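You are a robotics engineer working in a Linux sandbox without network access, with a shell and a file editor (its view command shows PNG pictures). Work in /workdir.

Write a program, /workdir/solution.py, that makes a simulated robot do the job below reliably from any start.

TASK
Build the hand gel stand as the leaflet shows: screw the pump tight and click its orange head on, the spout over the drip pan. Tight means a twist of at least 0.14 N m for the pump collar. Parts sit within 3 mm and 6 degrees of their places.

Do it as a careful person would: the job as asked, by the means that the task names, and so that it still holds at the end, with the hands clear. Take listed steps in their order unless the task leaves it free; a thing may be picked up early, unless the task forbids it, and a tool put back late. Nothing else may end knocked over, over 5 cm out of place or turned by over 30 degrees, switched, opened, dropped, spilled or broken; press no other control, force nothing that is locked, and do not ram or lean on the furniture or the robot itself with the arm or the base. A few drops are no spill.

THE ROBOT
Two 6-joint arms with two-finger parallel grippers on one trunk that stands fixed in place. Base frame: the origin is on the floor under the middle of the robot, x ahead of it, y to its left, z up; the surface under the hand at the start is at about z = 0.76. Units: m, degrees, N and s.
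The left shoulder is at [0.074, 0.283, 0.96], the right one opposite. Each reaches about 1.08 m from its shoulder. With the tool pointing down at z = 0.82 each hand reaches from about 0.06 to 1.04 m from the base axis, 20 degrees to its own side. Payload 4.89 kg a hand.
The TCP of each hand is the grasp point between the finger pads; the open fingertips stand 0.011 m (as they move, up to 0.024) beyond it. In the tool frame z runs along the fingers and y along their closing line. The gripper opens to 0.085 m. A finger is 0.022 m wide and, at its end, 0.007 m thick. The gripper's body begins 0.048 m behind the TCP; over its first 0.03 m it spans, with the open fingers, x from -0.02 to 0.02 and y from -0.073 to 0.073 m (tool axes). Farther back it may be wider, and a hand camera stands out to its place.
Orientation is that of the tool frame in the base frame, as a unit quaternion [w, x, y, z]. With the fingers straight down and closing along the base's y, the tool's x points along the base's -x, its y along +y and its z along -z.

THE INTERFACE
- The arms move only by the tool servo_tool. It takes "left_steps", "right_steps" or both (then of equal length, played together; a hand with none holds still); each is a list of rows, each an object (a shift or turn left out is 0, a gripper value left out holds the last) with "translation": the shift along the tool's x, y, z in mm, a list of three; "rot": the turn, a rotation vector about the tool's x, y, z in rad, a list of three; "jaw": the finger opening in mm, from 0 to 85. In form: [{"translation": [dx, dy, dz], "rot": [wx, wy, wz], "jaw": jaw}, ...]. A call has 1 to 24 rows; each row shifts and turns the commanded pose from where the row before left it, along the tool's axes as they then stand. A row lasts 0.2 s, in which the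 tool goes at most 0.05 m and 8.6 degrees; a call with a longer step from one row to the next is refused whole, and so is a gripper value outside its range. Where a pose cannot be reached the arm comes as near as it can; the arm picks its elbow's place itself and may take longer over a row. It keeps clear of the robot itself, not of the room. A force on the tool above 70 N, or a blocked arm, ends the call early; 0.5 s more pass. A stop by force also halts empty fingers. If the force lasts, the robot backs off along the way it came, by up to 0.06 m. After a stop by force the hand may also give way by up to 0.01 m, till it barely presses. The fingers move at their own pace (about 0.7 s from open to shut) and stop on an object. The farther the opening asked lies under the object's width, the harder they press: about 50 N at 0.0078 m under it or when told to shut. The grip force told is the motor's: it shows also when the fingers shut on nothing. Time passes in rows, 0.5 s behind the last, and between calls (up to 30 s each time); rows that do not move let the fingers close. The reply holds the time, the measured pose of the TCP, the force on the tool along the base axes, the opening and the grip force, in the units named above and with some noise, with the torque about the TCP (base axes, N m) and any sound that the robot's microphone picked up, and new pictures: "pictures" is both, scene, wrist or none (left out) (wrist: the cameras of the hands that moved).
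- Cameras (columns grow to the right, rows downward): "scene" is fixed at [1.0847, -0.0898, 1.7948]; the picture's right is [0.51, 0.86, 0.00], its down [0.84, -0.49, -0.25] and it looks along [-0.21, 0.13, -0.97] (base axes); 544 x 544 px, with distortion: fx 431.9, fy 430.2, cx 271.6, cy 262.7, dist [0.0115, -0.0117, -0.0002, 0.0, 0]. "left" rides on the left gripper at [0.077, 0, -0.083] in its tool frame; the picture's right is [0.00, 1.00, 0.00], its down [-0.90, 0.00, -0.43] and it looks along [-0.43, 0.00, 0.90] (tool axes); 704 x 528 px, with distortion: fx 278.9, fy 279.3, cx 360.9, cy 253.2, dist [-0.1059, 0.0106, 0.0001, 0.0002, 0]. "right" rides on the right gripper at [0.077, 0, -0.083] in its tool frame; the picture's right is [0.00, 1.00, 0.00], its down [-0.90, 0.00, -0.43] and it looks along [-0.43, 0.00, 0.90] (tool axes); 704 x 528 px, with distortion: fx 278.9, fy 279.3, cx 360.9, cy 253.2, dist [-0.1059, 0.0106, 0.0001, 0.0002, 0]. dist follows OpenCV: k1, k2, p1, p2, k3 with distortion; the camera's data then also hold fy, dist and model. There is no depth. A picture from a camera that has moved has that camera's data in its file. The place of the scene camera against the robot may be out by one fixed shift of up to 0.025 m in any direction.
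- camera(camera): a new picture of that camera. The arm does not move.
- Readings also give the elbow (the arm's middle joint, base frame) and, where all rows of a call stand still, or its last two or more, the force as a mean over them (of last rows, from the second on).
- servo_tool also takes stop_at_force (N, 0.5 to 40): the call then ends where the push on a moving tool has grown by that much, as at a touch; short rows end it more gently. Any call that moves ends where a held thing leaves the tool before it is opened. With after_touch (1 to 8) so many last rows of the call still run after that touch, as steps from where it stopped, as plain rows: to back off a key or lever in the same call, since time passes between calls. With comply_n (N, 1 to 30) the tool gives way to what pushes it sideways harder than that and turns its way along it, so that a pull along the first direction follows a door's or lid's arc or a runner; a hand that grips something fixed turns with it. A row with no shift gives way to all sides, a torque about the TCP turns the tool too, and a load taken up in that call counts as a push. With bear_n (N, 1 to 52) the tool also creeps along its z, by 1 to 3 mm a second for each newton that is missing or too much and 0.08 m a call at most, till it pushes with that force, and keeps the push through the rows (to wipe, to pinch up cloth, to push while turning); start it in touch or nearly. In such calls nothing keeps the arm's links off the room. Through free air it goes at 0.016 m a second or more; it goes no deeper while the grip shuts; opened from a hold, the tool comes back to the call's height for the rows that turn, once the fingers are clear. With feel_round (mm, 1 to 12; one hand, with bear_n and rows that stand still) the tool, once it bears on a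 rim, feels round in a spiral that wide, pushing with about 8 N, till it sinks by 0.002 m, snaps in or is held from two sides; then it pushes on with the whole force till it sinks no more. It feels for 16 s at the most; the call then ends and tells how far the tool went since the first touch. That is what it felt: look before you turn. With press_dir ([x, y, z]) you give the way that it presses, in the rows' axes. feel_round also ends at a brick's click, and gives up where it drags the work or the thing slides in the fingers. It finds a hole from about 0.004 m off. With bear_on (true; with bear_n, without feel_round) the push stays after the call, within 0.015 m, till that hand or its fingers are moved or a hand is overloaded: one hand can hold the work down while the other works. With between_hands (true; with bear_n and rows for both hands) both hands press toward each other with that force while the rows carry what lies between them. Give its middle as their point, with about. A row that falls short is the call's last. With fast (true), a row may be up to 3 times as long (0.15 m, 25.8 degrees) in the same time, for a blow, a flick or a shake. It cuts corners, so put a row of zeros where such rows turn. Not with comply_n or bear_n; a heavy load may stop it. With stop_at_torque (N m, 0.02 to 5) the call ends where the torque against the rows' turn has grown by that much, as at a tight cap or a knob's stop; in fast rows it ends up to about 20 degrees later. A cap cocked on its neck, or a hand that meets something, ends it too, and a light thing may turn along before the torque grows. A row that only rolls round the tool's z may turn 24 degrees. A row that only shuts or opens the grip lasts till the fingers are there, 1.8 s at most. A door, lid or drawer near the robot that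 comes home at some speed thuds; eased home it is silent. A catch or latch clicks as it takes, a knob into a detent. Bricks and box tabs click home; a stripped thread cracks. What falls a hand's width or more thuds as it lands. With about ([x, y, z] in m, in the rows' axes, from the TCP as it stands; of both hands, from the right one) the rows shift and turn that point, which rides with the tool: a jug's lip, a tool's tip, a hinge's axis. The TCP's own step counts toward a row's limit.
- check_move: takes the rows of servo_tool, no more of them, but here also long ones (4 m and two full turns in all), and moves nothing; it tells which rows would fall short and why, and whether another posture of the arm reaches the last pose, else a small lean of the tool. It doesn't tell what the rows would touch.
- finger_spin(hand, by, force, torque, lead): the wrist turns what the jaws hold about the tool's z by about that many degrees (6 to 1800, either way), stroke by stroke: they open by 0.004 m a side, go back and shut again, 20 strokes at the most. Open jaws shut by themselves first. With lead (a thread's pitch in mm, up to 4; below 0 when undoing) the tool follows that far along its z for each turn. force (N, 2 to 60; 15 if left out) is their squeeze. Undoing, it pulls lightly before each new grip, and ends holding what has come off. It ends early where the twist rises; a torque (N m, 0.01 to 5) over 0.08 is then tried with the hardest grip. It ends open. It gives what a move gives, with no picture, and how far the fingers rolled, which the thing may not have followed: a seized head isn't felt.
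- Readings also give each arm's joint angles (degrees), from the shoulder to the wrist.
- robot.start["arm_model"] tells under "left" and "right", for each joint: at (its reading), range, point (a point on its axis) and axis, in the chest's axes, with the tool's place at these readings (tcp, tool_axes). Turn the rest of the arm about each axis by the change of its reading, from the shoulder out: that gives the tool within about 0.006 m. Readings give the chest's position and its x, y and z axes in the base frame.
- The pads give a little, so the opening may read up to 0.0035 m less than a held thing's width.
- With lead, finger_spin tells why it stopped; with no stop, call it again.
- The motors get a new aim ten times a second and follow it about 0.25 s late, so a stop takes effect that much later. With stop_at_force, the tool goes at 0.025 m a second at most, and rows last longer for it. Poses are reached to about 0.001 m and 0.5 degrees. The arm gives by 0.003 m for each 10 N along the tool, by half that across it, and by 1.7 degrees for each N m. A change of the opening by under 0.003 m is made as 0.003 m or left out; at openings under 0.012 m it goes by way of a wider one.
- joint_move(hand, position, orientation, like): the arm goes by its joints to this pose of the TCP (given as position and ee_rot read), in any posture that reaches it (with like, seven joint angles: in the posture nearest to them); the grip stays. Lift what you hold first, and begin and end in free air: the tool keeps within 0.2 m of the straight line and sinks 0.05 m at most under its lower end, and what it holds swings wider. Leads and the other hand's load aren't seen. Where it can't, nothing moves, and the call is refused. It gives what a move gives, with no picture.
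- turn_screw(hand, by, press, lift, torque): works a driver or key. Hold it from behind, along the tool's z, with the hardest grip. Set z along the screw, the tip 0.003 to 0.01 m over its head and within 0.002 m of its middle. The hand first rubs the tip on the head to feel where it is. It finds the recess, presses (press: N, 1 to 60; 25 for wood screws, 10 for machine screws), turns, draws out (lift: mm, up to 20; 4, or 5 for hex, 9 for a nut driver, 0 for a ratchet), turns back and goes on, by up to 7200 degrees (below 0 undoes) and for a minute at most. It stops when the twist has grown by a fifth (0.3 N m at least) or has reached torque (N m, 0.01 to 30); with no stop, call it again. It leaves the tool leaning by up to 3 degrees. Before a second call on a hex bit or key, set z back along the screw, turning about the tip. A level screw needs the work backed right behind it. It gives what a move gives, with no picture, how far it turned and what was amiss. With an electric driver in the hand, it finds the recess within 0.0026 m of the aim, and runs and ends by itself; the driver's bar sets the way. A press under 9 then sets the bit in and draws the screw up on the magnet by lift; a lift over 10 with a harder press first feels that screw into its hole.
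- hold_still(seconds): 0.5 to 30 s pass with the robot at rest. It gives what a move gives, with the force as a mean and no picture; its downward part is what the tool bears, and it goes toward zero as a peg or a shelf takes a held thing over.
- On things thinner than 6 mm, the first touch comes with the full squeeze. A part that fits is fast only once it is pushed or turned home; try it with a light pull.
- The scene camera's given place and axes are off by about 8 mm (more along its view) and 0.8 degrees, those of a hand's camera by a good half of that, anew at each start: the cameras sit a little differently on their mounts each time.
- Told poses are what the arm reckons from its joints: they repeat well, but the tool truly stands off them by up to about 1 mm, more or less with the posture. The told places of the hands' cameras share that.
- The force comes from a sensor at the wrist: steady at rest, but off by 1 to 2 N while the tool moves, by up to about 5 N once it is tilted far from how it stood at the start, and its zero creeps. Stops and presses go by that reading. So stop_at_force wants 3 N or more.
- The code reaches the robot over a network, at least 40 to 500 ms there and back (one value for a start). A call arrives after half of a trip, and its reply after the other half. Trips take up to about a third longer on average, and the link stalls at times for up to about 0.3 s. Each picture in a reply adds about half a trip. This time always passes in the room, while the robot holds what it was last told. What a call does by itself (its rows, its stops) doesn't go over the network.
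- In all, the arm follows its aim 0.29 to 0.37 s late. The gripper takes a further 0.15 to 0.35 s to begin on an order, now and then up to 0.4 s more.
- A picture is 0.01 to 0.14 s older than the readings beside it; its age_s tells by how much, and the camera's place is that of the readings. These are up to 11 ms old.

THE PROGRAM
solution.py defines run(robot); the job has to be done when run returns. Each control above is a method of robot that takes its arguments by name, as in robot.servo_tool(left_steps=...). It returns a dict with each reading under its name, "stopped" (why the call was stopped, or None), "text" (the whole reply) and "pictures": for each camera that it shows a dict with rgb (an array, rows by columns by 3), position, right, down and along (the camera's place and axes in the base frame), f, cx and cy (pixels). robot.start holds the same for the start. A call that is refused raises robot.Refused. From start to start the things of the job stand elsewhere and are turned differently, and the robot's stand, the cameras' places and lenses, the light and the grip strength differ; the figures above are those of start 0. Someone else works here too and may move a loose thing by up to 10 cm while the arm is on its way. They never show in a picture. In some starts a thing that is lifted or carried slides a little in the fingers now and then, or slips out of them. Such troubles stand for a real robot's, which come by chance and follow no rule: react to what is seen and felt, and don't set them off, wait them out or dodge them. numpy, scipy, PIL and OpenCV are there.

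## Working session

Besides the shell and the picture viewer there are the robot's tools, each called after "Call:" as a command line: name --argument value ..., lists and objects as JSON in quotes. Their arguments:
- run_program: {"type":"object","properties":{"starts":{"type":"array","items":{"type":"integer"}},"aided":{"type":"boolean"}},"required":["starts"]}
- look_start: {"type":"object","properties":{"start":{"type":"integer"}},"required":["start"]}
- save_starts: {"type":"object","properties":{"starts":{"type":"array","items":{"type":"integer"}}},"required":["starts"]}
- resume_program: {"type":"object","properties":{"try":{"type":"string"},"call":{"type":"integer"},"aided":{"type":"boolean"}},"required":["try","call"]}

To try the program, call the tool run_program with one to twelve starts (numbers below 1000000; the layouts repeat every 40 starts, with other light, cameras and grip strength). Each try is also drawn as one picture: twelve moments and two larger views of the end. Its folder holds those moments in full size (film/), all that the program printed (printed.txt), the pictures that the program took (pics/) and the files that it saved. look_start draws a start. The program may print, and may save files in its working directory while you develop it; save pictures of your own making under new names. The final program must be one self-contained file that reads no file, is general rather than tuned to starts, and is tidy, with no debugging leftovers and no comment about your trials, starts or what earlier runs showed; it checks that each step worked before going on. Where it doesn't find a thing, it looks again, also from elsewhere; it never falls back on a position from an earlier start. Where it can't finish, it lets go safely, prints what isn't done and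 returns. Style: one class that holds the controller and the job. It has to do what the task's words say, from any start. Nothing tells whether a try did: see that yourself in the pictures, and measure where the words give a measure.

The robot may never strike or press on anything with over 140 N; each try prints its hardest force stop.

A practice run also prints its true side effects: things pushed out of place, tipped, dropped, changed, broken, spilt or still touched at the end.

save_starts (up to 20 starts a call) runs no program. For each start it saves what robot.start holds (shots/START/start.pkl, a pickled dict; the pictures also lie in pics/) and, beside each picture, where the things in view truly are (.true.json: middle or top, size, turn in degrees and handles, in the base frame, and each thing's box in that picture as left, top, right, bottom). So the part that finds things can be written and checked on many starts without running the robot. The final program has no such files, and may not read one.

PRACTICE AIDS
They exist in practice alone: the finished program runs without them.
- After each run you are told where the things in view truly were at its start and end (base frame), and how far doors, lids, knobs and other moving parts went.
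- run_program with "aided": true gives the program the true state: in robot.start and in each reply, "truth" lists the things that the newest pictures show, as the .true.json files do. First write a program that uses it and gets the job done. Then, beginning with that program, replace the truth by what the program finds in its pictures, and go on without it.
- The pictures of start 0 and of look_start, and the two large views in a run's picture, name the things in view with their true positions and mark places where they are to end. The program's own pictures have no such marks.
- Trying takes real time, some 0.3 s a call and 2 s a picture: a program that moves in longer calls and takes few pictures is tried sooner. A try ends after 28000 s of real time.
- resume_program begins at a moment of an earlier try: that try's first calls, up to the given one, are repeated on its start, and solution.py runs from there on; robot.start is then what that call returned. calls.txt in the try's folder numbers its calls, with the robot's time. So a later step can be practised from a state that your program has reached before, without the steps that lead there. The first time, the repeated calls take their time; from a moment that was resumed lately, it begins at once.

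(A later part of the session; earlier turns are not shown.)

Call:
run_program --starts '[441,442,444,445,447,448,450,451,453,454,456,457]'

```text
start 441: the program ran to its end; ended at 2072 s after 752 calls; force stops 0; side effects: none; picture: runs/061_start441/film.png
truly, at the start (base frame, m): drip pan middle [1.005, 0.014, 0.779], turned 75.0 degrees; drip grid middle [0.778, -0.27, 0.785], turned -66.0 degrees; square post middle [0.745, -0.13, 0.866], turned 90.0 degrees; bottle cradle middle [0.91, -0.12, 0.786], turned 90.0 degrees; spacer sleeve middle [0.793, -0.172, 0.799], turned -31.0 degrees; empty refill bottle middle [0.85, 0.17, 0.826], turned 94.0 degrees; neck ring middle [0.971, 0.329, 0.781], turned -7.0 degrees; hand gel sign middle [0.711, 0.232, 0.816], turned 13.0 degrees; pump collar middle [0.685, -0.129, 0.788], turned -106.0 degrees; pump head middle [0.952, 0.223, 0.78], turned -22.0 degrees; gel stand leaflet middle [0.499, 0.084, 0.893], turned 94.0 degrees; green parts board middle [0.84, 0.02, 0.808], turned 90.0 degrees; gel stand foot middle [0.857, 0.02, 0.783], turned 90.0 degrees
truly, at the end (base frame, m): drip pan middle [0.909, 0.019, 0.798], turned 90.0 degrees; drip grid middle [0.909, 0.02, 0.806], turned -90.0 degrees; square post middle [0.79, 0.02, 0.871], turned 90.0 degrees; bottle cradle middle [0.825, 0.02, 0.81], turned 90.0 degrees; spacer sleeve middle [0.79, 0.02, 0.853], turned -90.0 degrees; empty refill bottle middle [0.847, 0.02, 0.85], turned 90.0 degrees; neck ring middle [0.823, 0.02, 0.891], turned 90.0 degrees; hand gel sign middle [0.79, 0.02, 0.989], turned -90.0 degrees; pump collar middle [0.847, 0.02, 0.871], turned 113.0 degrees; pump head middle [0.865, 0.02, 0.93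], turned 90.0 degrees
truly, parts that move: kitchen scale tare button slides from 0 (shut) to 2 (open) mm: -0 at the start, -0 to -0 on the way, -0 at the end
At the pan: room had to be made for the pan.
At the pan: the pan is not in the hand.
At the pump: the pump is not in the hand.
All parts of the stand are fitted.

start 442: the program ran to its end; ended at 1527 s after 539 calls; force stops 0; side effects: none; picture: runs/061_start442/film.png
truly, at the start (base frame, m): drip pan middle [0.865, -0.389, 0.777], turned -178.0 degrees; drip grid middle [0.766, -0.338, 0.78], turned 81.0 degrees; square post middle [0.695, -0.18, 0.866], turned 90.0 degrees; bottle cradle middle [0.825, -0.23, 0.786], turned 106.0 degrees; spacer sleeve middle [0.697, -0.389, 0.788], turned -12.0 degrees; empty refill bottle middle [0.787, 0.14, 0.826], turned -9.0 degrees; neck ring middle [0.919, 0.287, 0.781], turned 159.0 degrees; hand gel sign middle [0.669, 0.207, 0.816], turned 158.0 degrees; pump collar middle [0.645, -0.04, 0.788], turned -41.0 degrees; pump head middle [0.962, -0.181, 0.769], turned -7.0 degrees; gel stand leaflet middle [0.469, 0.136, 0.893], turned 87.0 degrees
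truly, at the end (base frame, m): drip pan middle [0.859, -0.03, 0.798], turned -90.0 degrees; drip grid middle [0.858, -0.029, 0.806], turned 90.0 degrees; square post middle [0.74, -0.03, 0.871], turned 90.0 degrees; bottle cradle middle [0.775, -0.029, 0.81], turned 90.0 degrees; spacer sleeve middle [0.741, -0.029, 0.853], turned 90.0 degrees; empty refill bottle middle [0.797, -0.029, 0.85], turned -1.0 degrees; neck ring middle [0.773, -0.029, 0.891], turned 90.0 degrees; hand gel sign middle [0.74, -0.029, 0.989], turned 90.0 degrees; pump collar middle [0.797, -0.029, 0.871], turned 18.0 degrees; pump head middle [0.815, -0.029, 0.931], turned 89.0 degrees; spray bottle middle [0.42, 0.69, 0.895], turned -70.0 degrees
truly, parts that move: kitchen scale tare button slides from 0 (shut) to 2 (open) mm: -0 at the start, -0 to -0 on the way, -0 at the end
All parts of the stand are fitted.

start 444: the program ran to its end; ended at 1885 s after 705 calls; force stops 0; side effects: none; picture: runs/061_start444/film.png
truly, at the start (base frame, m): drip pan middle [0.557, 0.28, 0.781], turned 150.0 degrees; drip grid middle [0.765, 0.34, 0.78], turned -177.0 degrees; square post middle [0.805, 0.13, 0.866], turned -90.0 degrees; bottle cradle middle [0.639, 0.122, 0.786], turned -169.0 degrees; spacer sleeve middle [0.702, 0.279, 0.799], turned -110.0 degrees; empty refill bottle middle [0.712, -0.223, 0.826], turned 144.0 degrees; neck ring middle [0.613, -0.308, 0.781], turned 30.0 degrees; hand gel sign middle [0.858, -0.234, 0.816], turned 146.0 degrees; pump collar middle [0.857, 0.132, 0.788], turned 82.0 degrees; pump head middle [0.516, -0.104, 0.769], turned 122.0 degrees; wet wipe pack middle [0.602, 0.509, 0.836], turned -7.0 degrees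; wet wipe pack middle [0.692, 0.565, 0.876], turned -87.0 degrees; wet wipe pack middle [0.708, 0.462, 0.785], turned -4.0 degrees; wet wipe pack middle [0.434, 0.488, 0.785], turned -40.0 degrees; travel wipe sachet middle [0.453, 0.538, 0.815], turned -78.0 degrees; gel stand foot middle [0.693, -0.02, 0.783], turned -90.0 degrees
truly, at the end (base frame, m): drip pan middle [0.643, -0.02, 0.798], turned 90.0 degrees; drip grid middle [0.643, -0.02, 0.806], turned 90.0 degrees; square post middle [0.76, -0.02, 0.871], turned -91.0 degrees; bottle cradle middle [0.726, -0.02, 0.81], turned -91.0 degrees; spacer sleeve middle [0.76, -0.02, 0.853], turned 90.0 degrees; empty refill bottle middle [0.704, -0.02, 0.85], turned -2.0 degrees; neck ring middle [0.728, -0.02, 0.891], turned -91.0 degrees; hand gel sign middle [0.76, -0.021, 0.989], turned 89.0 degrees; pump collar middle [0.704, -0.02, 0.871], turned 151.0 degrees; pump head middle [0.686, -0.02, 0.931], turned -90.0 degrees; travel wipe sachet middle [0.453, 0.538, 0.815], turned -78.0 degrees; wet wipe pack middle [0.602, 0.509, 0.836], turned -7.0 degrees; wet wipe pack middle [0.434, 0.488, 0.785], turned -40.0 degrees; wet wipe pack middle [0.514, 0.559, 0.785], turned -37.0 degrees; wet wipe pack middle [0.692, 0.565, 0.876], turned -87.0 degrees; travel wipe sachet middle [0.383, 0.666, 0.766], turned -126.0 degrees
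truly, parts that move: kitchen scale tare button slides from 0 (shut) to 2 (open) mm: -0 at the start, -0 to -0 on the way, -0 at the end
At the sleeve: the sleeve is not in the hand.
At the bottle: the bottle is not in the hand.
At the sign: the sign is not in the hand.
At the sign: the sign is not in the hand.
All parts of the stand are fitted.

start 445: the program ran to its end; ended at 1673 s after 635 calls; force stops 0; side effects: none; picture: runs/061_start445/film.png
truly, at the start (base frame, m): drip pan middle [0.466, 0.047, 0.777], turned 166.0 degrees; drip grid middle [0.724, 0.255, 0.78], turned -107.0 degrees; square post middle [0.755, 0.08, 0.866], turned -90.0 degrees; bottle cradle middle [0.597, 0.187, 0.786], turned -170.0 degrees; spacer sleeve middle [0.797, 0.309, 0.774], turned 141.0 degrees; empty refill bottle middle [0.65, -0.22, 0.826], turned -86.0 degrees; neck ring middle [0.63, -0.317, 0.781], turned -69.0 degrees; hand gel sign middle [0.792, -0.275, 0.816], turned -105.0 degrees; pump collar middle [0.786, -0.089, 0.788], turned 116.0 degrees; pump head middle [0.508, -0.117, 0.78], turned -158.0 degrees; gel stand foot middle [0.643, -0.07, 0.783], turned -90.0 degrees; green parts board middle [0.66, -0.07, 0.808], turned -90.0 degrees; wet wipe pack middle [0.552, 0.459, 0.836], turned -7.0 degrees; wet wipe pack middle [0.658, 0.412, 0.785], turned -4.0 degrees; wet wipe pack middle [0.642, 0.515, 0.876], turned -87.0 degrees; wet wipe pack middle [0.384, 0.438, 0.785], turned -40.0 degrees
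truly, at the end (base frame, m): drip pan middle [0.592, -0.069, 0.798], turned 90.0 degrees; drip grid middle [0.592, -0.069, 0.806], turned -90.0 degrees; square post middle [0.71, -0.07, 0.871], turned -91.0 degrees; bottle cradle middle [0.676, -0.07, 0.81], turned -92.0 degrees; spacer sleeve middle [0.71, -0.07, 0.853], turned -1.0 degrees; empty refill bottle middle [0.654, -0.07, 0.85], turned -92.0 degrees; neck ring middle [0.677, -0.07, 0.891], turned -91.0 degrees; hand gel sign middle [0.71, -0.07, 0.989], turned -90.0 degrees; pump collar middle [0.654, -0.07, 0.871], turned -61.0 degrees; pump head middle [0.636, -0.07, 0.931], turned -89.0 degrees; travel wipe sachet middle [0.403, 0.488, 0.815], turned -78.0 degrees; wet wipe pack middle [0.547, 0.598, 0.834], turned -165.0 degrees; wet wipe pack middle [0.642, 0.515, 0.876], turned -87.0 degrees; wet wipe pack middle [0.552, 0.459, 0.836], turned -7.0 degrees; wet wipe pack middle [0.464, 0.509, 0.785], turned -37.0 degrees; wet wipe pack middle [0.514, 0.606, 0.785], turned -33.0 degrees
truly, parts that move: kitchen scale tare button slides from 0 (shut) to 2 (open) mm: -0 at the start, -0 to -0 on the way, -0 at the end
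At the grid: the grid is not in the hand.
At the grid: the grid is not in the hand.
All parts of the stand are fitted.

start 447: the program ran to its end; ended at 1783 s after 689 calls; force stops 0; side effects: none; picture: runs/061_start447/film.png
truly, at the start (base frame, m): drip pan middle [0.564, 0.268, 0.776], turned 106.0 degrees; drip grid middle [0.85, 0.375, 0.78], turned 92.0 degrees; square post middle [0.855, 0.18, 0.866], turned -90.0 degrees; bottle cradle middle [0.558, 0.058, 0.775], turned 162.0 degrees; spacer sleeve middle [0.778, 0.237, 0.799], turned -71.0 degrees; empty refill bottle middle [0.76, -0.144, 0.826], turned -11.0 degrees; neck ring middle [0.667, -0.234, 0.781], turned 139.0 degrees; hand gel sign middle [0.885, -0.229, 0.816], turned -13.0 degrees; pump collar middle [0.787, 0.166, 0.788], turned -134.0 degrees; pump head middle [0.617, -0.128, 0.78], turned 160.0 degrees; wet wipe pack middle [0.652, 0.559, 0.836], turned -7.0 degrees; travel wipe sachet middle [0.503, 0.588, 0.815], turned -78.0 degrees; wet wipe pack middle [0.742, 0.615, 0.876], turned -87.0 degrees; wet wipe pack middle [0.484, 0.538, 0.785], turned -40.0 degrees; wet wipe pack middle [0.758, 0.512, 0.785], turned -4.0 degrees; wet wipe pack middle [0.564, 0.609, 0.785], turned -37.0 degrees
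truly, at the end (base frame, m): drip pan middle [0.693, 0.031, 0.798], turned 90.0 degrees; drip grid middle [0.693, 0.031, 0.806], turned -90.0 degrees; square post middle [0.81, 0.03, 0.871], turned -91.0 degrees; bottle cradle middle [0.776, 0.031, 0.81], turned -92.0 degrees; spacer sleeve middle [0.81, 0.03, 0.853], turned -1.0 degrees; empty refill bottle middle [0.755, 0.031, 0.85], turned -2.0 degrees; neck ring middle [0.777, 0.03, 0.891], turned -91.0 degrees; hand gel sign middle [0.81, 0.03, 0.989], turned 89.0 degrees; pump collar middle [0.755, 0.031, 0.871], turned 125.0 degrees; pump head middle [0.737, 0.031, 0.931], turned -90.0 degrees; travel wipe sachet middle [0.503, 0.588, 0.815], turned -78.0 degrees; wet wipe pack middle [0.484, 0.538, 0.785], turned -40.0 degrees; wet wipe pack middle [0.652, 0.559, 0.836], turned -7.0 degrees; wet wipe pack middle [0.564, 0.609, 0.785], turned -37.0 degrees
truly, parts that move: kitchen scale tare button slides from 0 (shut) to 2 (open) mm: -0 at the start, -0 to -0 on the way, -0 at the end
The sleeve does not go in.
All parts of the stand are fitted.

start 448: the program ran to its end; ended at 1681 s after 592 calls; force stops 0; side effects: none; picture: runs/061_start448/film.png
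truly, at the start (base frame, m): drip pan middle [0.88, -0.289, 0.781], turned -85.0 degrees; drip grid middle [0.622, -0.244, 0.785], turned -28.0 degrees; square post middle [0.645, -0.13, 0.866], turned 90.0 degrees; bottle cradle middle [0.894, -0.123, 0.786], turned 167.0 degrees; spacer sleeve middle [0.669, -0.376, 0.774], turned -170.0 degrees; empty refill bottle middle [0.712, 0.356, 0.826], turned 101.0 degrees; neck ring middle [0.917, 0.013, 0.777], turned -55.0 degrees; hand gel sign middle [0.547, 0.171, 0.795], turned -89.0 degrees; pump collar middle [0.617, 0.277, 0.788], turned -71.0 degrees; pump head middle [0.768, -0.108, 0.78], turned 49.0 degrees; gel stand leaflet middle [0.443, 0.024, 0.893], turned 91.0 degrees; green parts board middle [0.74, 0.02, 0.808], turned 90.0 degrees; gel stand foot middle [0.757, 0.02, 0.783], turned 90.0 degrees
truly, at the end (base frame, m): drip pan middle [0.808, 0.02, 0.798], turned -89.0 degrees; drip grid middle [0.809, 0.02, 0.806], turned 91.0 degrees; square post middle [0.69, 0.02, 0.871], turned 90.0 degrees; bottle cradle middle [0.725, 0.021, 0.81], turned 90.0 degrees; spacer sleeve middle [0.69, 0.021, 0.853], turned -90.0 degrees; empty refill bottle middle [0.746, 0.021, 0.85], turned 90.0 degrees; neck ring middle [0.723, 0.02, 0.891], turned 90.0 degrees; hand gel sign middle [0.691, 0.021, 0.989], turned -90.0 degrees; pump collar middle [0.746, 0.021, 0.871], turned 112.0 degrees; pump head middle [0.764, 0.021, 0.93], turned 90.0 degrees; spray bottle middle [0.37, 0.74, 0.895], turned -70.0 degrees; wet wipe pack middle [0.637, -0.618, 0.834], turned 2.0 degrees
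truly, parts that move: kitchen scale tare button slides from 0 (shut) to 2 (open) mm: -0 at the start, -0 to -0 on the way, -0 at the end
At the ring: the leaflet is not where it should be.
At the pan: the pan is not in the hand.
All parts of the stand are fitted.

start 450: the program ran to its end; ended at 1782 s after 621 calls; force stops 0; side effects: none; picture: runs/061_start450/film.png
truly, at the start (base frame, m): drip pan middle [0.771, -0.262, 0.781], turned -3.0 degrees; drip grid middle [0.586, -0.298, 0.785], turned -94.0 degrees; square post middle [0.645, -0.18, 0.866], turned 90.0 degrees; bottle cradle middle [0.942, -0.155, 0.78], turned -143.0 degrees; spacer sleeve middle [0.712, -0.346, 0.799], turned -68.0 degrees; empty refill bottle middle [0.75, 0.12, 0.826], turned 94.0 degrees; neck ring middle [0.935, 0.071, 0.77], turned -172.0 degrees; hand gel sign middle [0.733, 0.202, 0.816], turned -23.0 degrees; pump collar middle [0.577, -0.009, 0.776], turned 137.0 degrees; pump head middle [0.84, 0.239, 0.78], turned 20.0 degrees; gel stand leaflet middle [0.401, 0.025, 0.893], turned 91.0 degrees; wet wipe pack middle [0.742, -0.512, 0.785], turned 176.0 degrees; gel stand foot middle [0.757, -0.03, 0.783], turned 90.0 degrees; green parts board middle [0.74, -0.03, 0.808], turned 90.0 degrees; wet wipe pack middle [0.758, -0.615, 0.876], turned 93.0 degrees; wet wipe pack middle [0.848, -0.559, 0.836], turned 173.0 degrees
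truly, at the end (base frame, m): drip pan middle [0.808, -0.029, 0.798], turned 90.0 degrees; drip grid middle [0.808, -0.029, 0.806], turned 90.0 degrees; square post middle [0.69, -0.03, 0.871], turned 89.0 degrees; bottle cradle middle [0.724, -0.031, 0.81], turned 89.0 degrees; spacer sleeve middle [0.69, -0.03, 0.853], turned -1.0 degrees; empty refill bottle middle [0.745, -0.031, 0.85], turned 89.0 degrees; neck ring middle [0.722, -0.03, 0.891], turned 89.0 degrees; hand gel sign middle [0.69, -0.03, 0.989], turned -91.0 degrees; pump collar middle [0.745, -0.031, 0.871], turned -174.0 degrees; pump head middle [0.763, -0.031, 0.931], turned 89.0 degrees; wet wipe pack middle [0.637, -0.668, 0.834], turned 2.0 degrees
truly, parts that move: kitchen scale tare button slides from 0 (shut) to 2 (open) mm: -0 at the start, -0 to -0 on the way, -0 at the end
At the ring: room had to be made for the ring.
At the grid: the grid is not in the hand.
All parts of the stand are fitted.

start 451: the program ran to its end; ended at 1542 s after 590 calls; force stops 0; side effects: none; picture: runs/061_start451/film.png
truly, at the start (base frame, m): drip pan middle [0.986, -0.237, 0.777], turned -11.0 degrees; drip grid middle [0.749, -0.314, 0.785], turned -53.0 degrees; square post middle [0.695, -0.18, 0.866], turned 90.0 degrees; bottle cradle middle [0.86, -0.17, 0.786], turned 90.0 degrees; spacer sleeve middle [0.668, -0.272, 0.799], turned 115.0 degrees; empty refill bottle middle [0.801, 0.159, 0.826], turned -136.0 degrees; neck ring middle [0.89, 0.259, 0.781], turned 99.0 degrees; hand gel sign middle [0.714, 0.196, 0.816], turned 79.0 degrees; pump collar middle [0.611, 0.086, 0.79], turned 5.0 degrees; pump head middle [0.98, -0.041, 0.769], turned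 -79.0 degrees; gel stand leaflet middle [0.47, 0.01, 0.893], turned 90.0 degrees; wet wipe pack middle [0.792, -0.512, 0.785], turned 176.0 degrees; wet wipe pack middle [0.808, -0.614, 0.876], turned 93.0 degrees; wet wipe pack middle [0.898, -0.559, 0.836], turned 173.0 degrees; wet wipe pack middle [0.688, -0.668, 0.834], turned 2.0 degrees; gel stand foot middle [0.807, -0.03, 0.783], turned 90.0 degrees
truly, at the end (base frame, m): drip pan middle [0.858, -0.03, 0.798], turned -90.0 degrees; drip grid middle [0.857, -0.031, 0.806], turned 91.0 degrees; square post middle [0.74, -0.03, 0.871], turned 89.0 degrees; bottle cradle middle [0.774, -0.031, 0.81], turned 89.0 degrees; spacer sleeve middle [0.74, -0.03, 0.853], turned 89.0 degrees; empty refill bottle middle [0.796, -0.031, 0.85], turned 178.0 degrees; neck ring middle [0.773, -0.03, 0.891], turned 89.0 degrees; hand gel sign middle [0.74, -0.03, 0.989], turned -90.0 degrees; pump collar middle [0.796, -0.031, 0.871], turned -80.0 degrees; pump head middle [0.814, -0.031, 0.931], turned 90.0 degrees; spray bottle middle [0.42, 0.69, 0.895], turned -70.0 degrees
truly, parts that move: kitchen scale tare button slides from 0 (shut) to 2 (open) mm: -0 at the start, -0 to -0 on the way, -0 at the end; spray bottle trigger turns from 0 (shut) to 20 (open) degrees: -0 at the start, -0 to -0 on the way, -0 at the end
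At the head: room had to be made for the head.
At the ring: the ring is not in the hand.
All parts of the stand are fitted.

start 453: the program ran to its end; ended at 1418 s after 519 calls; force stops 0; side effects: none; picture: runs/061_start453/film.png
truly, at the start (base frame, m): drip pan middle [0.481, 0.217, 0.777], turned 107.0 degrees; drip grid middle [0.733, 0.353, 0.78], turned -79.0 degrees; square post middle [0.755, 0.18, 0.866], turned -90.0 degrees; bottle cradle middle [0.634, 0.278, 0.786], turned -167.0 degrees; spacer sleeve middle [0.834, 0.221, 0.788], turned -21.0 degrees; empty refill bottle middle [0.65, -0.12, 0.826], turned -86.0 degrees; neck ring middle [0.592, -0.288, 0.781], turned -63.0 degrees; hand gel sign middle [0.755, -0.235, 0.816], turned -90.0 degrees; pump collar middle [0.785, 0.038, 0.788], turned -107.0 degrees; pump head middle [0.458, 0.051, 0.769], turned -83.0 degrees; wet wipe pack middle [0.552, 0.559, 0.836], turned -7.0 degrees; gel stand foot middle [0.643, 0.03, 0.783], turned -90.0 degrees; green parts board middle [0.66, 0.03, 0.808], turned -90.0 degrees; wet wipe pack middle [0.642, 0.615, 0.876], turned -87.0 degrees; wet wipe pack middle [0.658, 0.512, 0.785], turned -4.0 degrees; kitchen scale middle [0.69, -0.45, 0.769], turned -90.0 degrees
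truly, at the end (base frame, m): drip pan middle [0.592, 0.03, 0.798], turned 90.0 degrees; drip grid middle [0.593, 0.029, 0.806], turned 90.0 degrees; square post middle [0.71, 0.03, 0.871], turned -90.0 degrees; bottle cradle middle [0.675, 0.03, 0.81], turned -91.0 degrees; spacer sleeve middle [0.71, 0.029, 0.853], turned 0.0 degrees; empty refill bottle middle [0.653, 0.029, 0.85], turned -91.0 degrees; neck ring middle [0.677, 0.029, 0.891], turned -90.0 degrees; hand gel sign middle [0.71, 0.03, 0.989], turned -90.0 degrees; pump collar middle [0.653, 0.029, 0.871], turned -180.0 degrees; pump head middle [0.635, 0.029, 0.931], turned -90.0 degrees; travel wipe sachet middle [0.403, 0.588, 0.815], turned -78.0 degrees; wet wipe pack middle [0.552, 0.559, 0.836], turned -7.0 degrees; wet wipe pack middle [0.642, 0.615, 0.876], turned -87.0 degrees; wet wipe pack middle [0.384, 0.538, 0.785], turned -40.0 degrees; wet wipe pack middle [0.464, 0.609, 0.785], turned -37.0 degrees
truly, parts that move: kitchen scale tare button slides from 0 (shut) to 2 (open) mm: -0 at the start, -0 to -0 on the way, -0 at the end
All parts of the stand are fitted.

start 454: the program ran to its end; ended at 1536 s after 587 calls; force stops 0; side effects: none; picture: runs/061_start454/film.png
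truly, at the start (base frame, m): drip pan middle [0.995, -0.385, 0.77], turned 72.0 degrees; drip grid middle [0.706, -0.404, 0.785], turned -124.0 degrees; square post middle [0.695, -0.28, 0.866], turned 90.0 degrees; bottle cradle middle [0.874, -0.264, 0.786], turned 111.0 degrees; spacer sleeve middle [0.835, -0.517, 0.774], turned 37.0 degrees; empty refill bottle middle [0.639, 0.204, 0.826], turned -4.0 degrees; neck ring middle [0.855, 0.175, 0.781], turned 81.0 degrees; hand gel sign middle [0.591, 0.083, 0.781], turned -87.0 degrees; pump collar middle [0.756, 0.028, 0.788], turned 145.0 degrees; pump head middle [0.98, -0.059, 0.769], turned -27.0 degrees; gel stand leaflet middle [0.467, -0.039, 0.893], turned 93.0 degrees; wet wipe pack middle [0.808, -0.714, 0.876], turned 93.0 degrees; wet wipe pack middle [0.792, -0.612, 0.785], turned 176.0 degrees; wet wipe pack middle [0.688, -0.768, 0.834], turned 2.0 degrees; wet wipe pack middle [0.649, -0.786, 0.785], turned -111.0 degrees; wet wipe pack middle [0.899, -0.659, 0.836], turned 173.0 degrees
truly, at the end (base frame, m): drip pan middle [0.858, -0.129, 0.798], turned 90.0 degrees; drip grid middle [0.858, -0.129, 0.806], turned -90.0 degrees; square post middle [0.74, -0.129, 0.871], turned 89.0 degrees; bottle cradle middle [0.774, -0.13, 0.81], turned 89.0 degrees; spacer sleeve middle [0.74, -0.129, 0.853], turned 0.0 degrees; empty refill bottle middle [0.795, -0.13, 0.85], turned -92.0 degrees; neck ring middle [0.773, -0.13, 0.891], turned 90.0 degrees; hand gel sign middle [0.74, -0.129, 0.989], turned 90.0 degrees; pump collar middle [0.795, -0.13, 0.871], turned -11.0 degrees; pump head middle [0.813, -0.129, 0.93], turned 91.0 degrees; spray bottle middle [0.42, 0.59, 0.895], turned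 -70.0 degrees
truly, parts that move: kitchen scale tare button slides from 0 (shut) to 2 (open) mm: -0 at the start, -0 to -0 on the way, -0 at the end; spray bottle trigger turns from 0 (shut) to 20 (open) degrees: -0 at the start, -0 to -0 on the way, -0 at the end
At the head: room had to be made for the head.
All parts of the stand are fitted.

start 456: the program ran to its end; ended at 2021 s after 746 calls; force stops 0; side effects: none; picture: runs/061_start456/film.png
truly, at the start (base frame, m): drip pan middle [0.563, 0.221, 0.781], turned -76.0 degrees; drip grid middle [0.774, 0.229, 0.785], turned -19.0 degrees; square post middle [0.805, 0.13, 0.866], turned -90.0 degrees; bottle cradle middle [0.674, 0.129, 0.786], turned 108.0 degrees; spacer sleeve middle [0.795, 0.337, 0.788], turned 3.0 degrees; empty refill bottle middle [0.714, -0.152, 0.826], turned 134.0 degrees; neck ring middle [0.597, -0.284, 0.781], turned 145.0 degrees; hand gel sign middle [0.844, -0.285, 0.816], turned 18.0 degrees; pump collar middle [0.889, -0.133, 0.777], turned -96.0 degrees; pump head middle [0.507, -0.171, 0.769], turned -83.0 degrees; wet wipe pack middle [0.602, 0.509, 0.836], turned -7.0 degrees; wet wipe pack middle [0.692, 0.565, 0.876], turned -87.0 degrees; wet wipe pack middle [0.708, 0.462, 0.785], turned -4.0 degrees; gel stand foot middle [0.693, -0.02, 0.783], turned -90.0 degrees; green parts board middle [0.71, -0.02, 0.808], turned -90.0 degrees; kitchen scale middle [0.74, -0.5, 0.769], turned -90.0 degrees
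truly, at the end (base frame, m): drip pan middle [0.642, -0.02, 0.798], turned -90.0 degrees; drip grid middle [0.642, -0.02, 0.806], turned -90.0 degrees; square post middle [0.76, -0.02, 0.871], turned -90.0 degrees; bottle cradle middle [0.725, -0.019, 0.81], turned -92.0 degrees; spacer sleeve middle [0.76, -0.02, 0.853], turned -180.0 degrees; empty refill bottle middle [0.704, -0.018, 0.85], turned 87.0 degrees; neck ring middle [0.727, -0.02, 0.891], turned -91.0 degrees; hand gel sign middle [0.76, -0.02, 0.989], turned 90.0 degrees; pump collar middle [0.704, -0.018, 0.871], turned -52.0 degrees; pump head middle [0.686, -0.019, 0.931], turned -90.0 degrees; travel wipe sachet middle [0.453, 0.538, 0.815], turned -78.0 degrees; wet wipe pack middle [0.602, 0.509, 0.836], turned -7.0 degrees; wet wipe pack middle [0.434, 0.488, 0.785], turned -40.0 degrees; wet wipe pack middle [0.597, 0.648, 0.834], turned -165.0 degrees; wet wipe pack middle [0.514, 0.559, 0.785], turned -37.0 degrees; wet wipe pack middle [0.692, 0.565, 0.876], turned -87.0 degrees
truly, parts that move: kitchen scale tare button slides from 0 (shut) to 2 (open) mm: -0 at the start, -0 to -0 on the way, -0 at the end
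At the post: the post is not in the hand.
At the post: not found: post.
At the post: not found: post.
At the post: not found: post.
At the sleeve: the sleeve is not in the hand.
At the sleeve: the sleeve is not in the hand.
All parts of the stand are fitted.

start 457: the program ran to its end; ended at 1720 s after 599 calls; force stops 0; side effects: none; picture: runs/061_start457/film.png
truly, at the start (base frame, m): drip pan middle [0.934, -0.321, 0.777], turned -149.0 degrees; drip grid middle [0.721, -0.303, 0.785], turned 121.0 degrees; square post middle [0.645, -0.18, 0.866], turned 90.0 degrees; bottle cradle middle [0.851, -0.194, 0.786], turned -33.0 degrees; spacer sleeve middle [0.541, -0.326, 0.774], turned -97.0 degrees; empty refill bottle middle [0.75, 0.12, 0.826], turned 94.0 degrees; neck ring middle [0.899, 0.117, 0.78], turned -31.0 degrees; hand gel sign middle [0.589, 0.196, 0.816], turned -171.0 degrees; pump collar middle [0.593, 0.01, 0.777], turned 0.0 degrees; pump head middle [0.903, -0.07, 0.78], turned 110.0 degrees; gel stand leaflet middle [0.399, 0.0, 0.893], turned 92.0 degrees; wet wipe pack middle [0.742, -0.512, 0.785], turned 176.0 degrees; gel stand foot middle [0.757, -0.03, 0.783], turned 90.0 degrees; wet wipe pack middle [0.758, -0.615, 0.876], turned 93.0 degrees; green parts board middle [0.74, -0.03, 0.808], turned 90.0 degrees; wet wipe pack middle [0.848, -0.559, 0.836], turned 173.0 degrees
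truly, at the end (base frame, m): drip pan middle [0.807, -0.03, 0.798], turned -90.0 degrees; drip grid middle [0.807, -0.03, 0.806], turned -90.0 degrees; square post middle [0.69, -0.03, 0.871], turned 89.0 degrees; bottle cradle middle [0.725, -0.031, 0.81], turned 88.0 degrees; spacer sleeve middle [0.69, -0.03, 0.853], turned -1.0 degrees; empty refill bottle middle [0.746, -0.031, 0.85], turned 88.0 degrees; neck ring middle [0.722, -0.03, 0.891], turned 89.0 degrees; hand gel sign middle [0.69, -0.03, 0.989], turned 90.0 degrees; pump collar middle [0.746, -0.031, 0.871], turned -95.0 degrees; pump head middle [0.764, -0.031, 0.93], turned 90.0 degrees; spray bottle middle [0.37, 0.69, 0.895], turned -70.0 degrees; wet wipe pack middle [0.637, -0.668, 0.834], turned 2.0 degrees
truly, parts that move: kitchen scale tare button slides from 0 (shut) to 2 (open) mm: -0 at the start, -0 to -0 on the way, -0 at the end
At the cradle: the cradle is not in the hand.
All parts of the stand are fitted.
```

```bash
cd /workdir && diff solution.py tmp/final_v4.py && echo same && wc -l solution.py && python -c "import ast;ast.parse(open('solution.py').read());print('parses')" && grep -nE "open\(|truth|pickle|imwrite|np\.load|np\.save|start ?[0-9]" solution.py | head; ls runs | tail -14; echo; cat runs/061_start456/printed.txt; echo ----; cat runs/061_start448/printed.txt
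```

```text
same
1987 solution.py
parses
059_start439
060_start421
061_start441
061_start442
061_start444
061_start445
061_start447
061_start448
061_start450
061_start451
061_start453
061_start454
061_start456
061_start457

At the post: the post is not in the hand.
At the post: not found: post.
At the post: not found: post.
At the post: not found: post.
At the sleeve: the sleeve is not in the hand.
At the sleeve: the sleeve is not in the hand.
All parts of the stand are fitted.
----
At the ring: the leaflet is not where it should be.
At the pan: the pan is not in the hand.
All parts of the stand are fitted.
```

View /workdir/runs/061_start456/film.png

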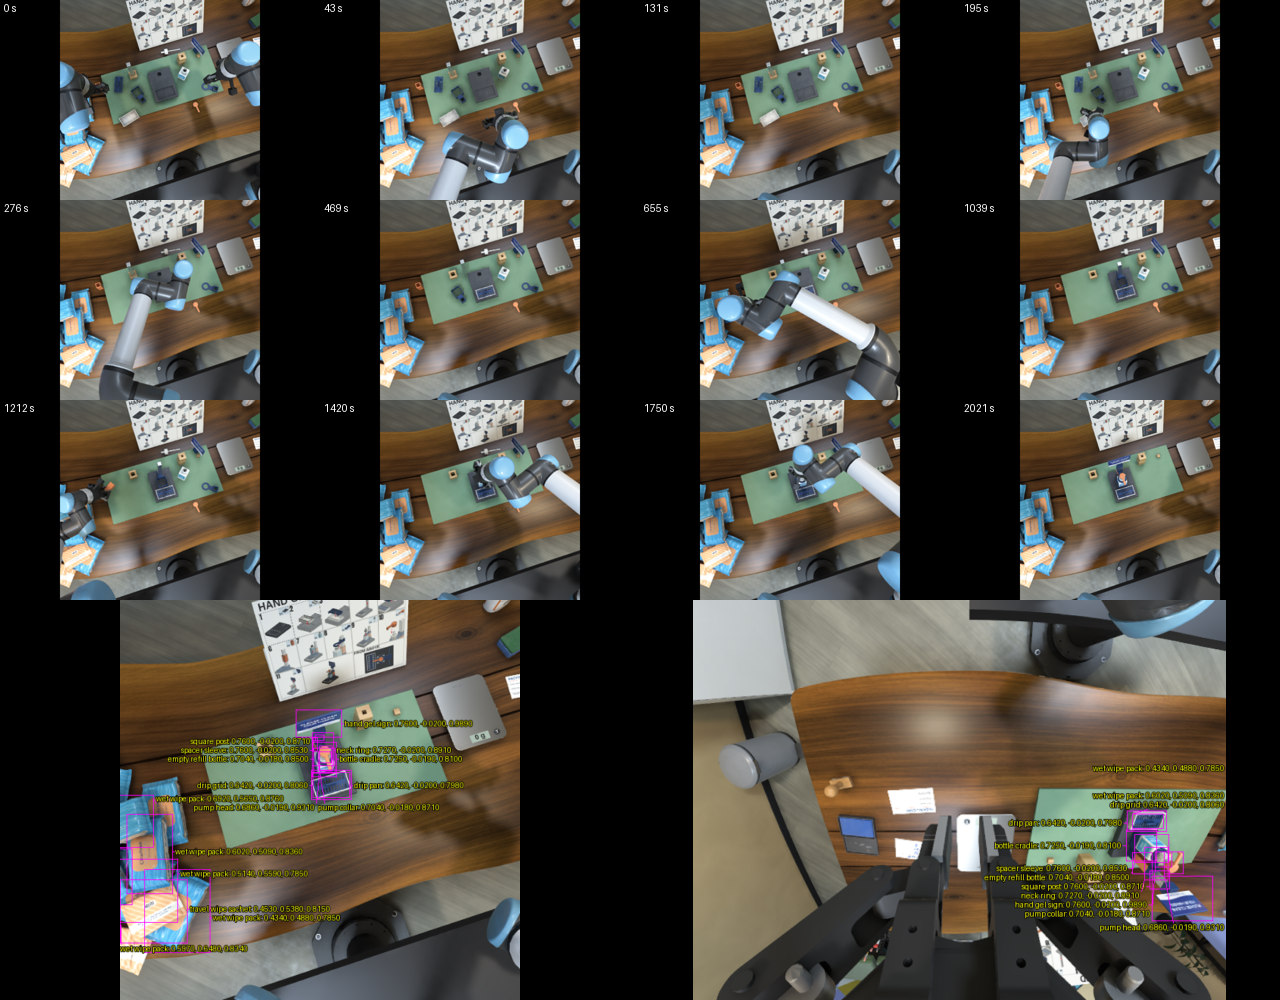

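View /workdir/runs/061_start448/film.png

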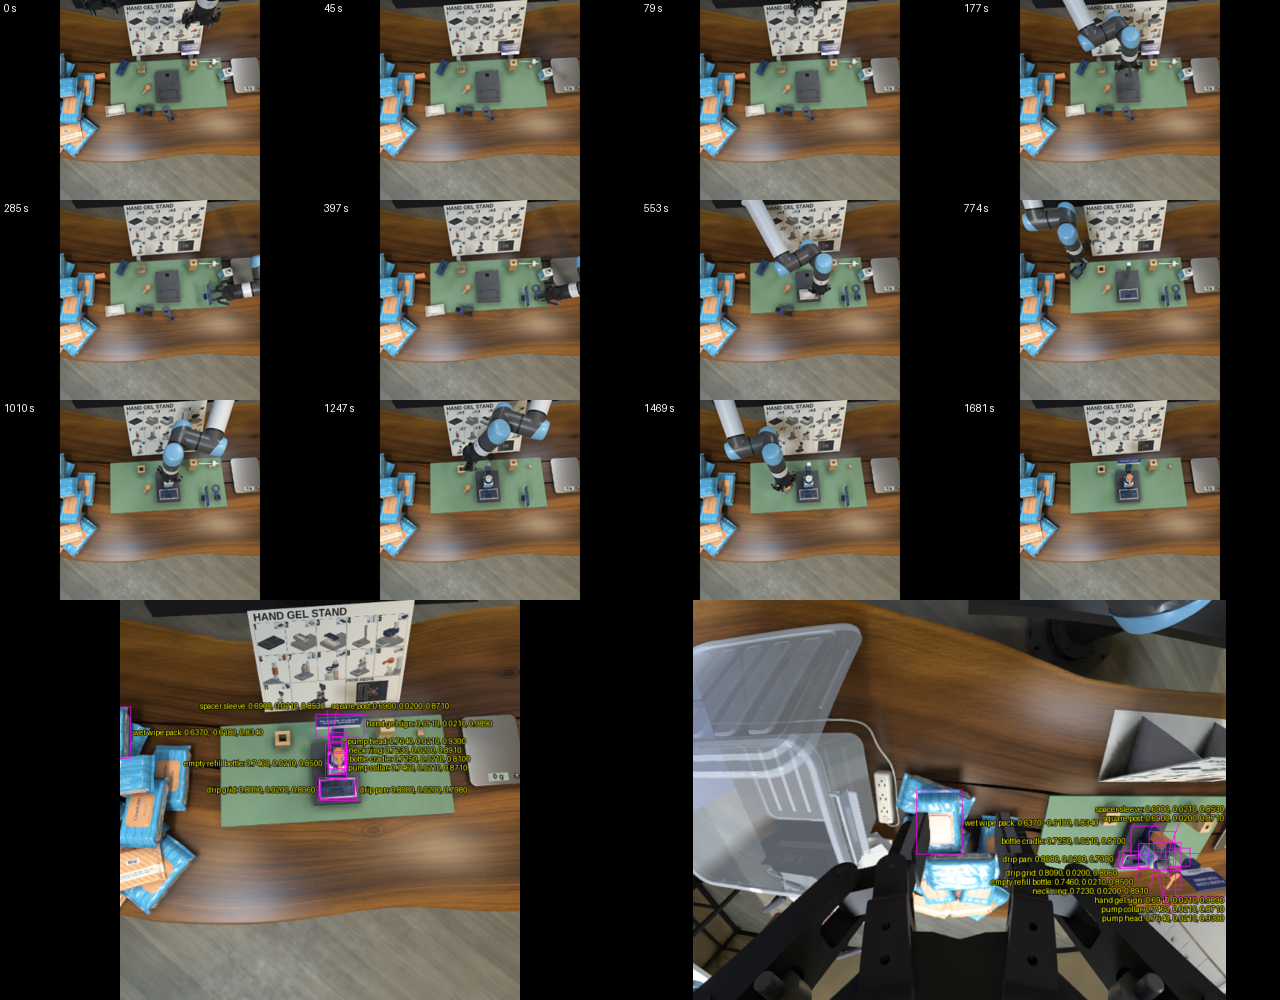

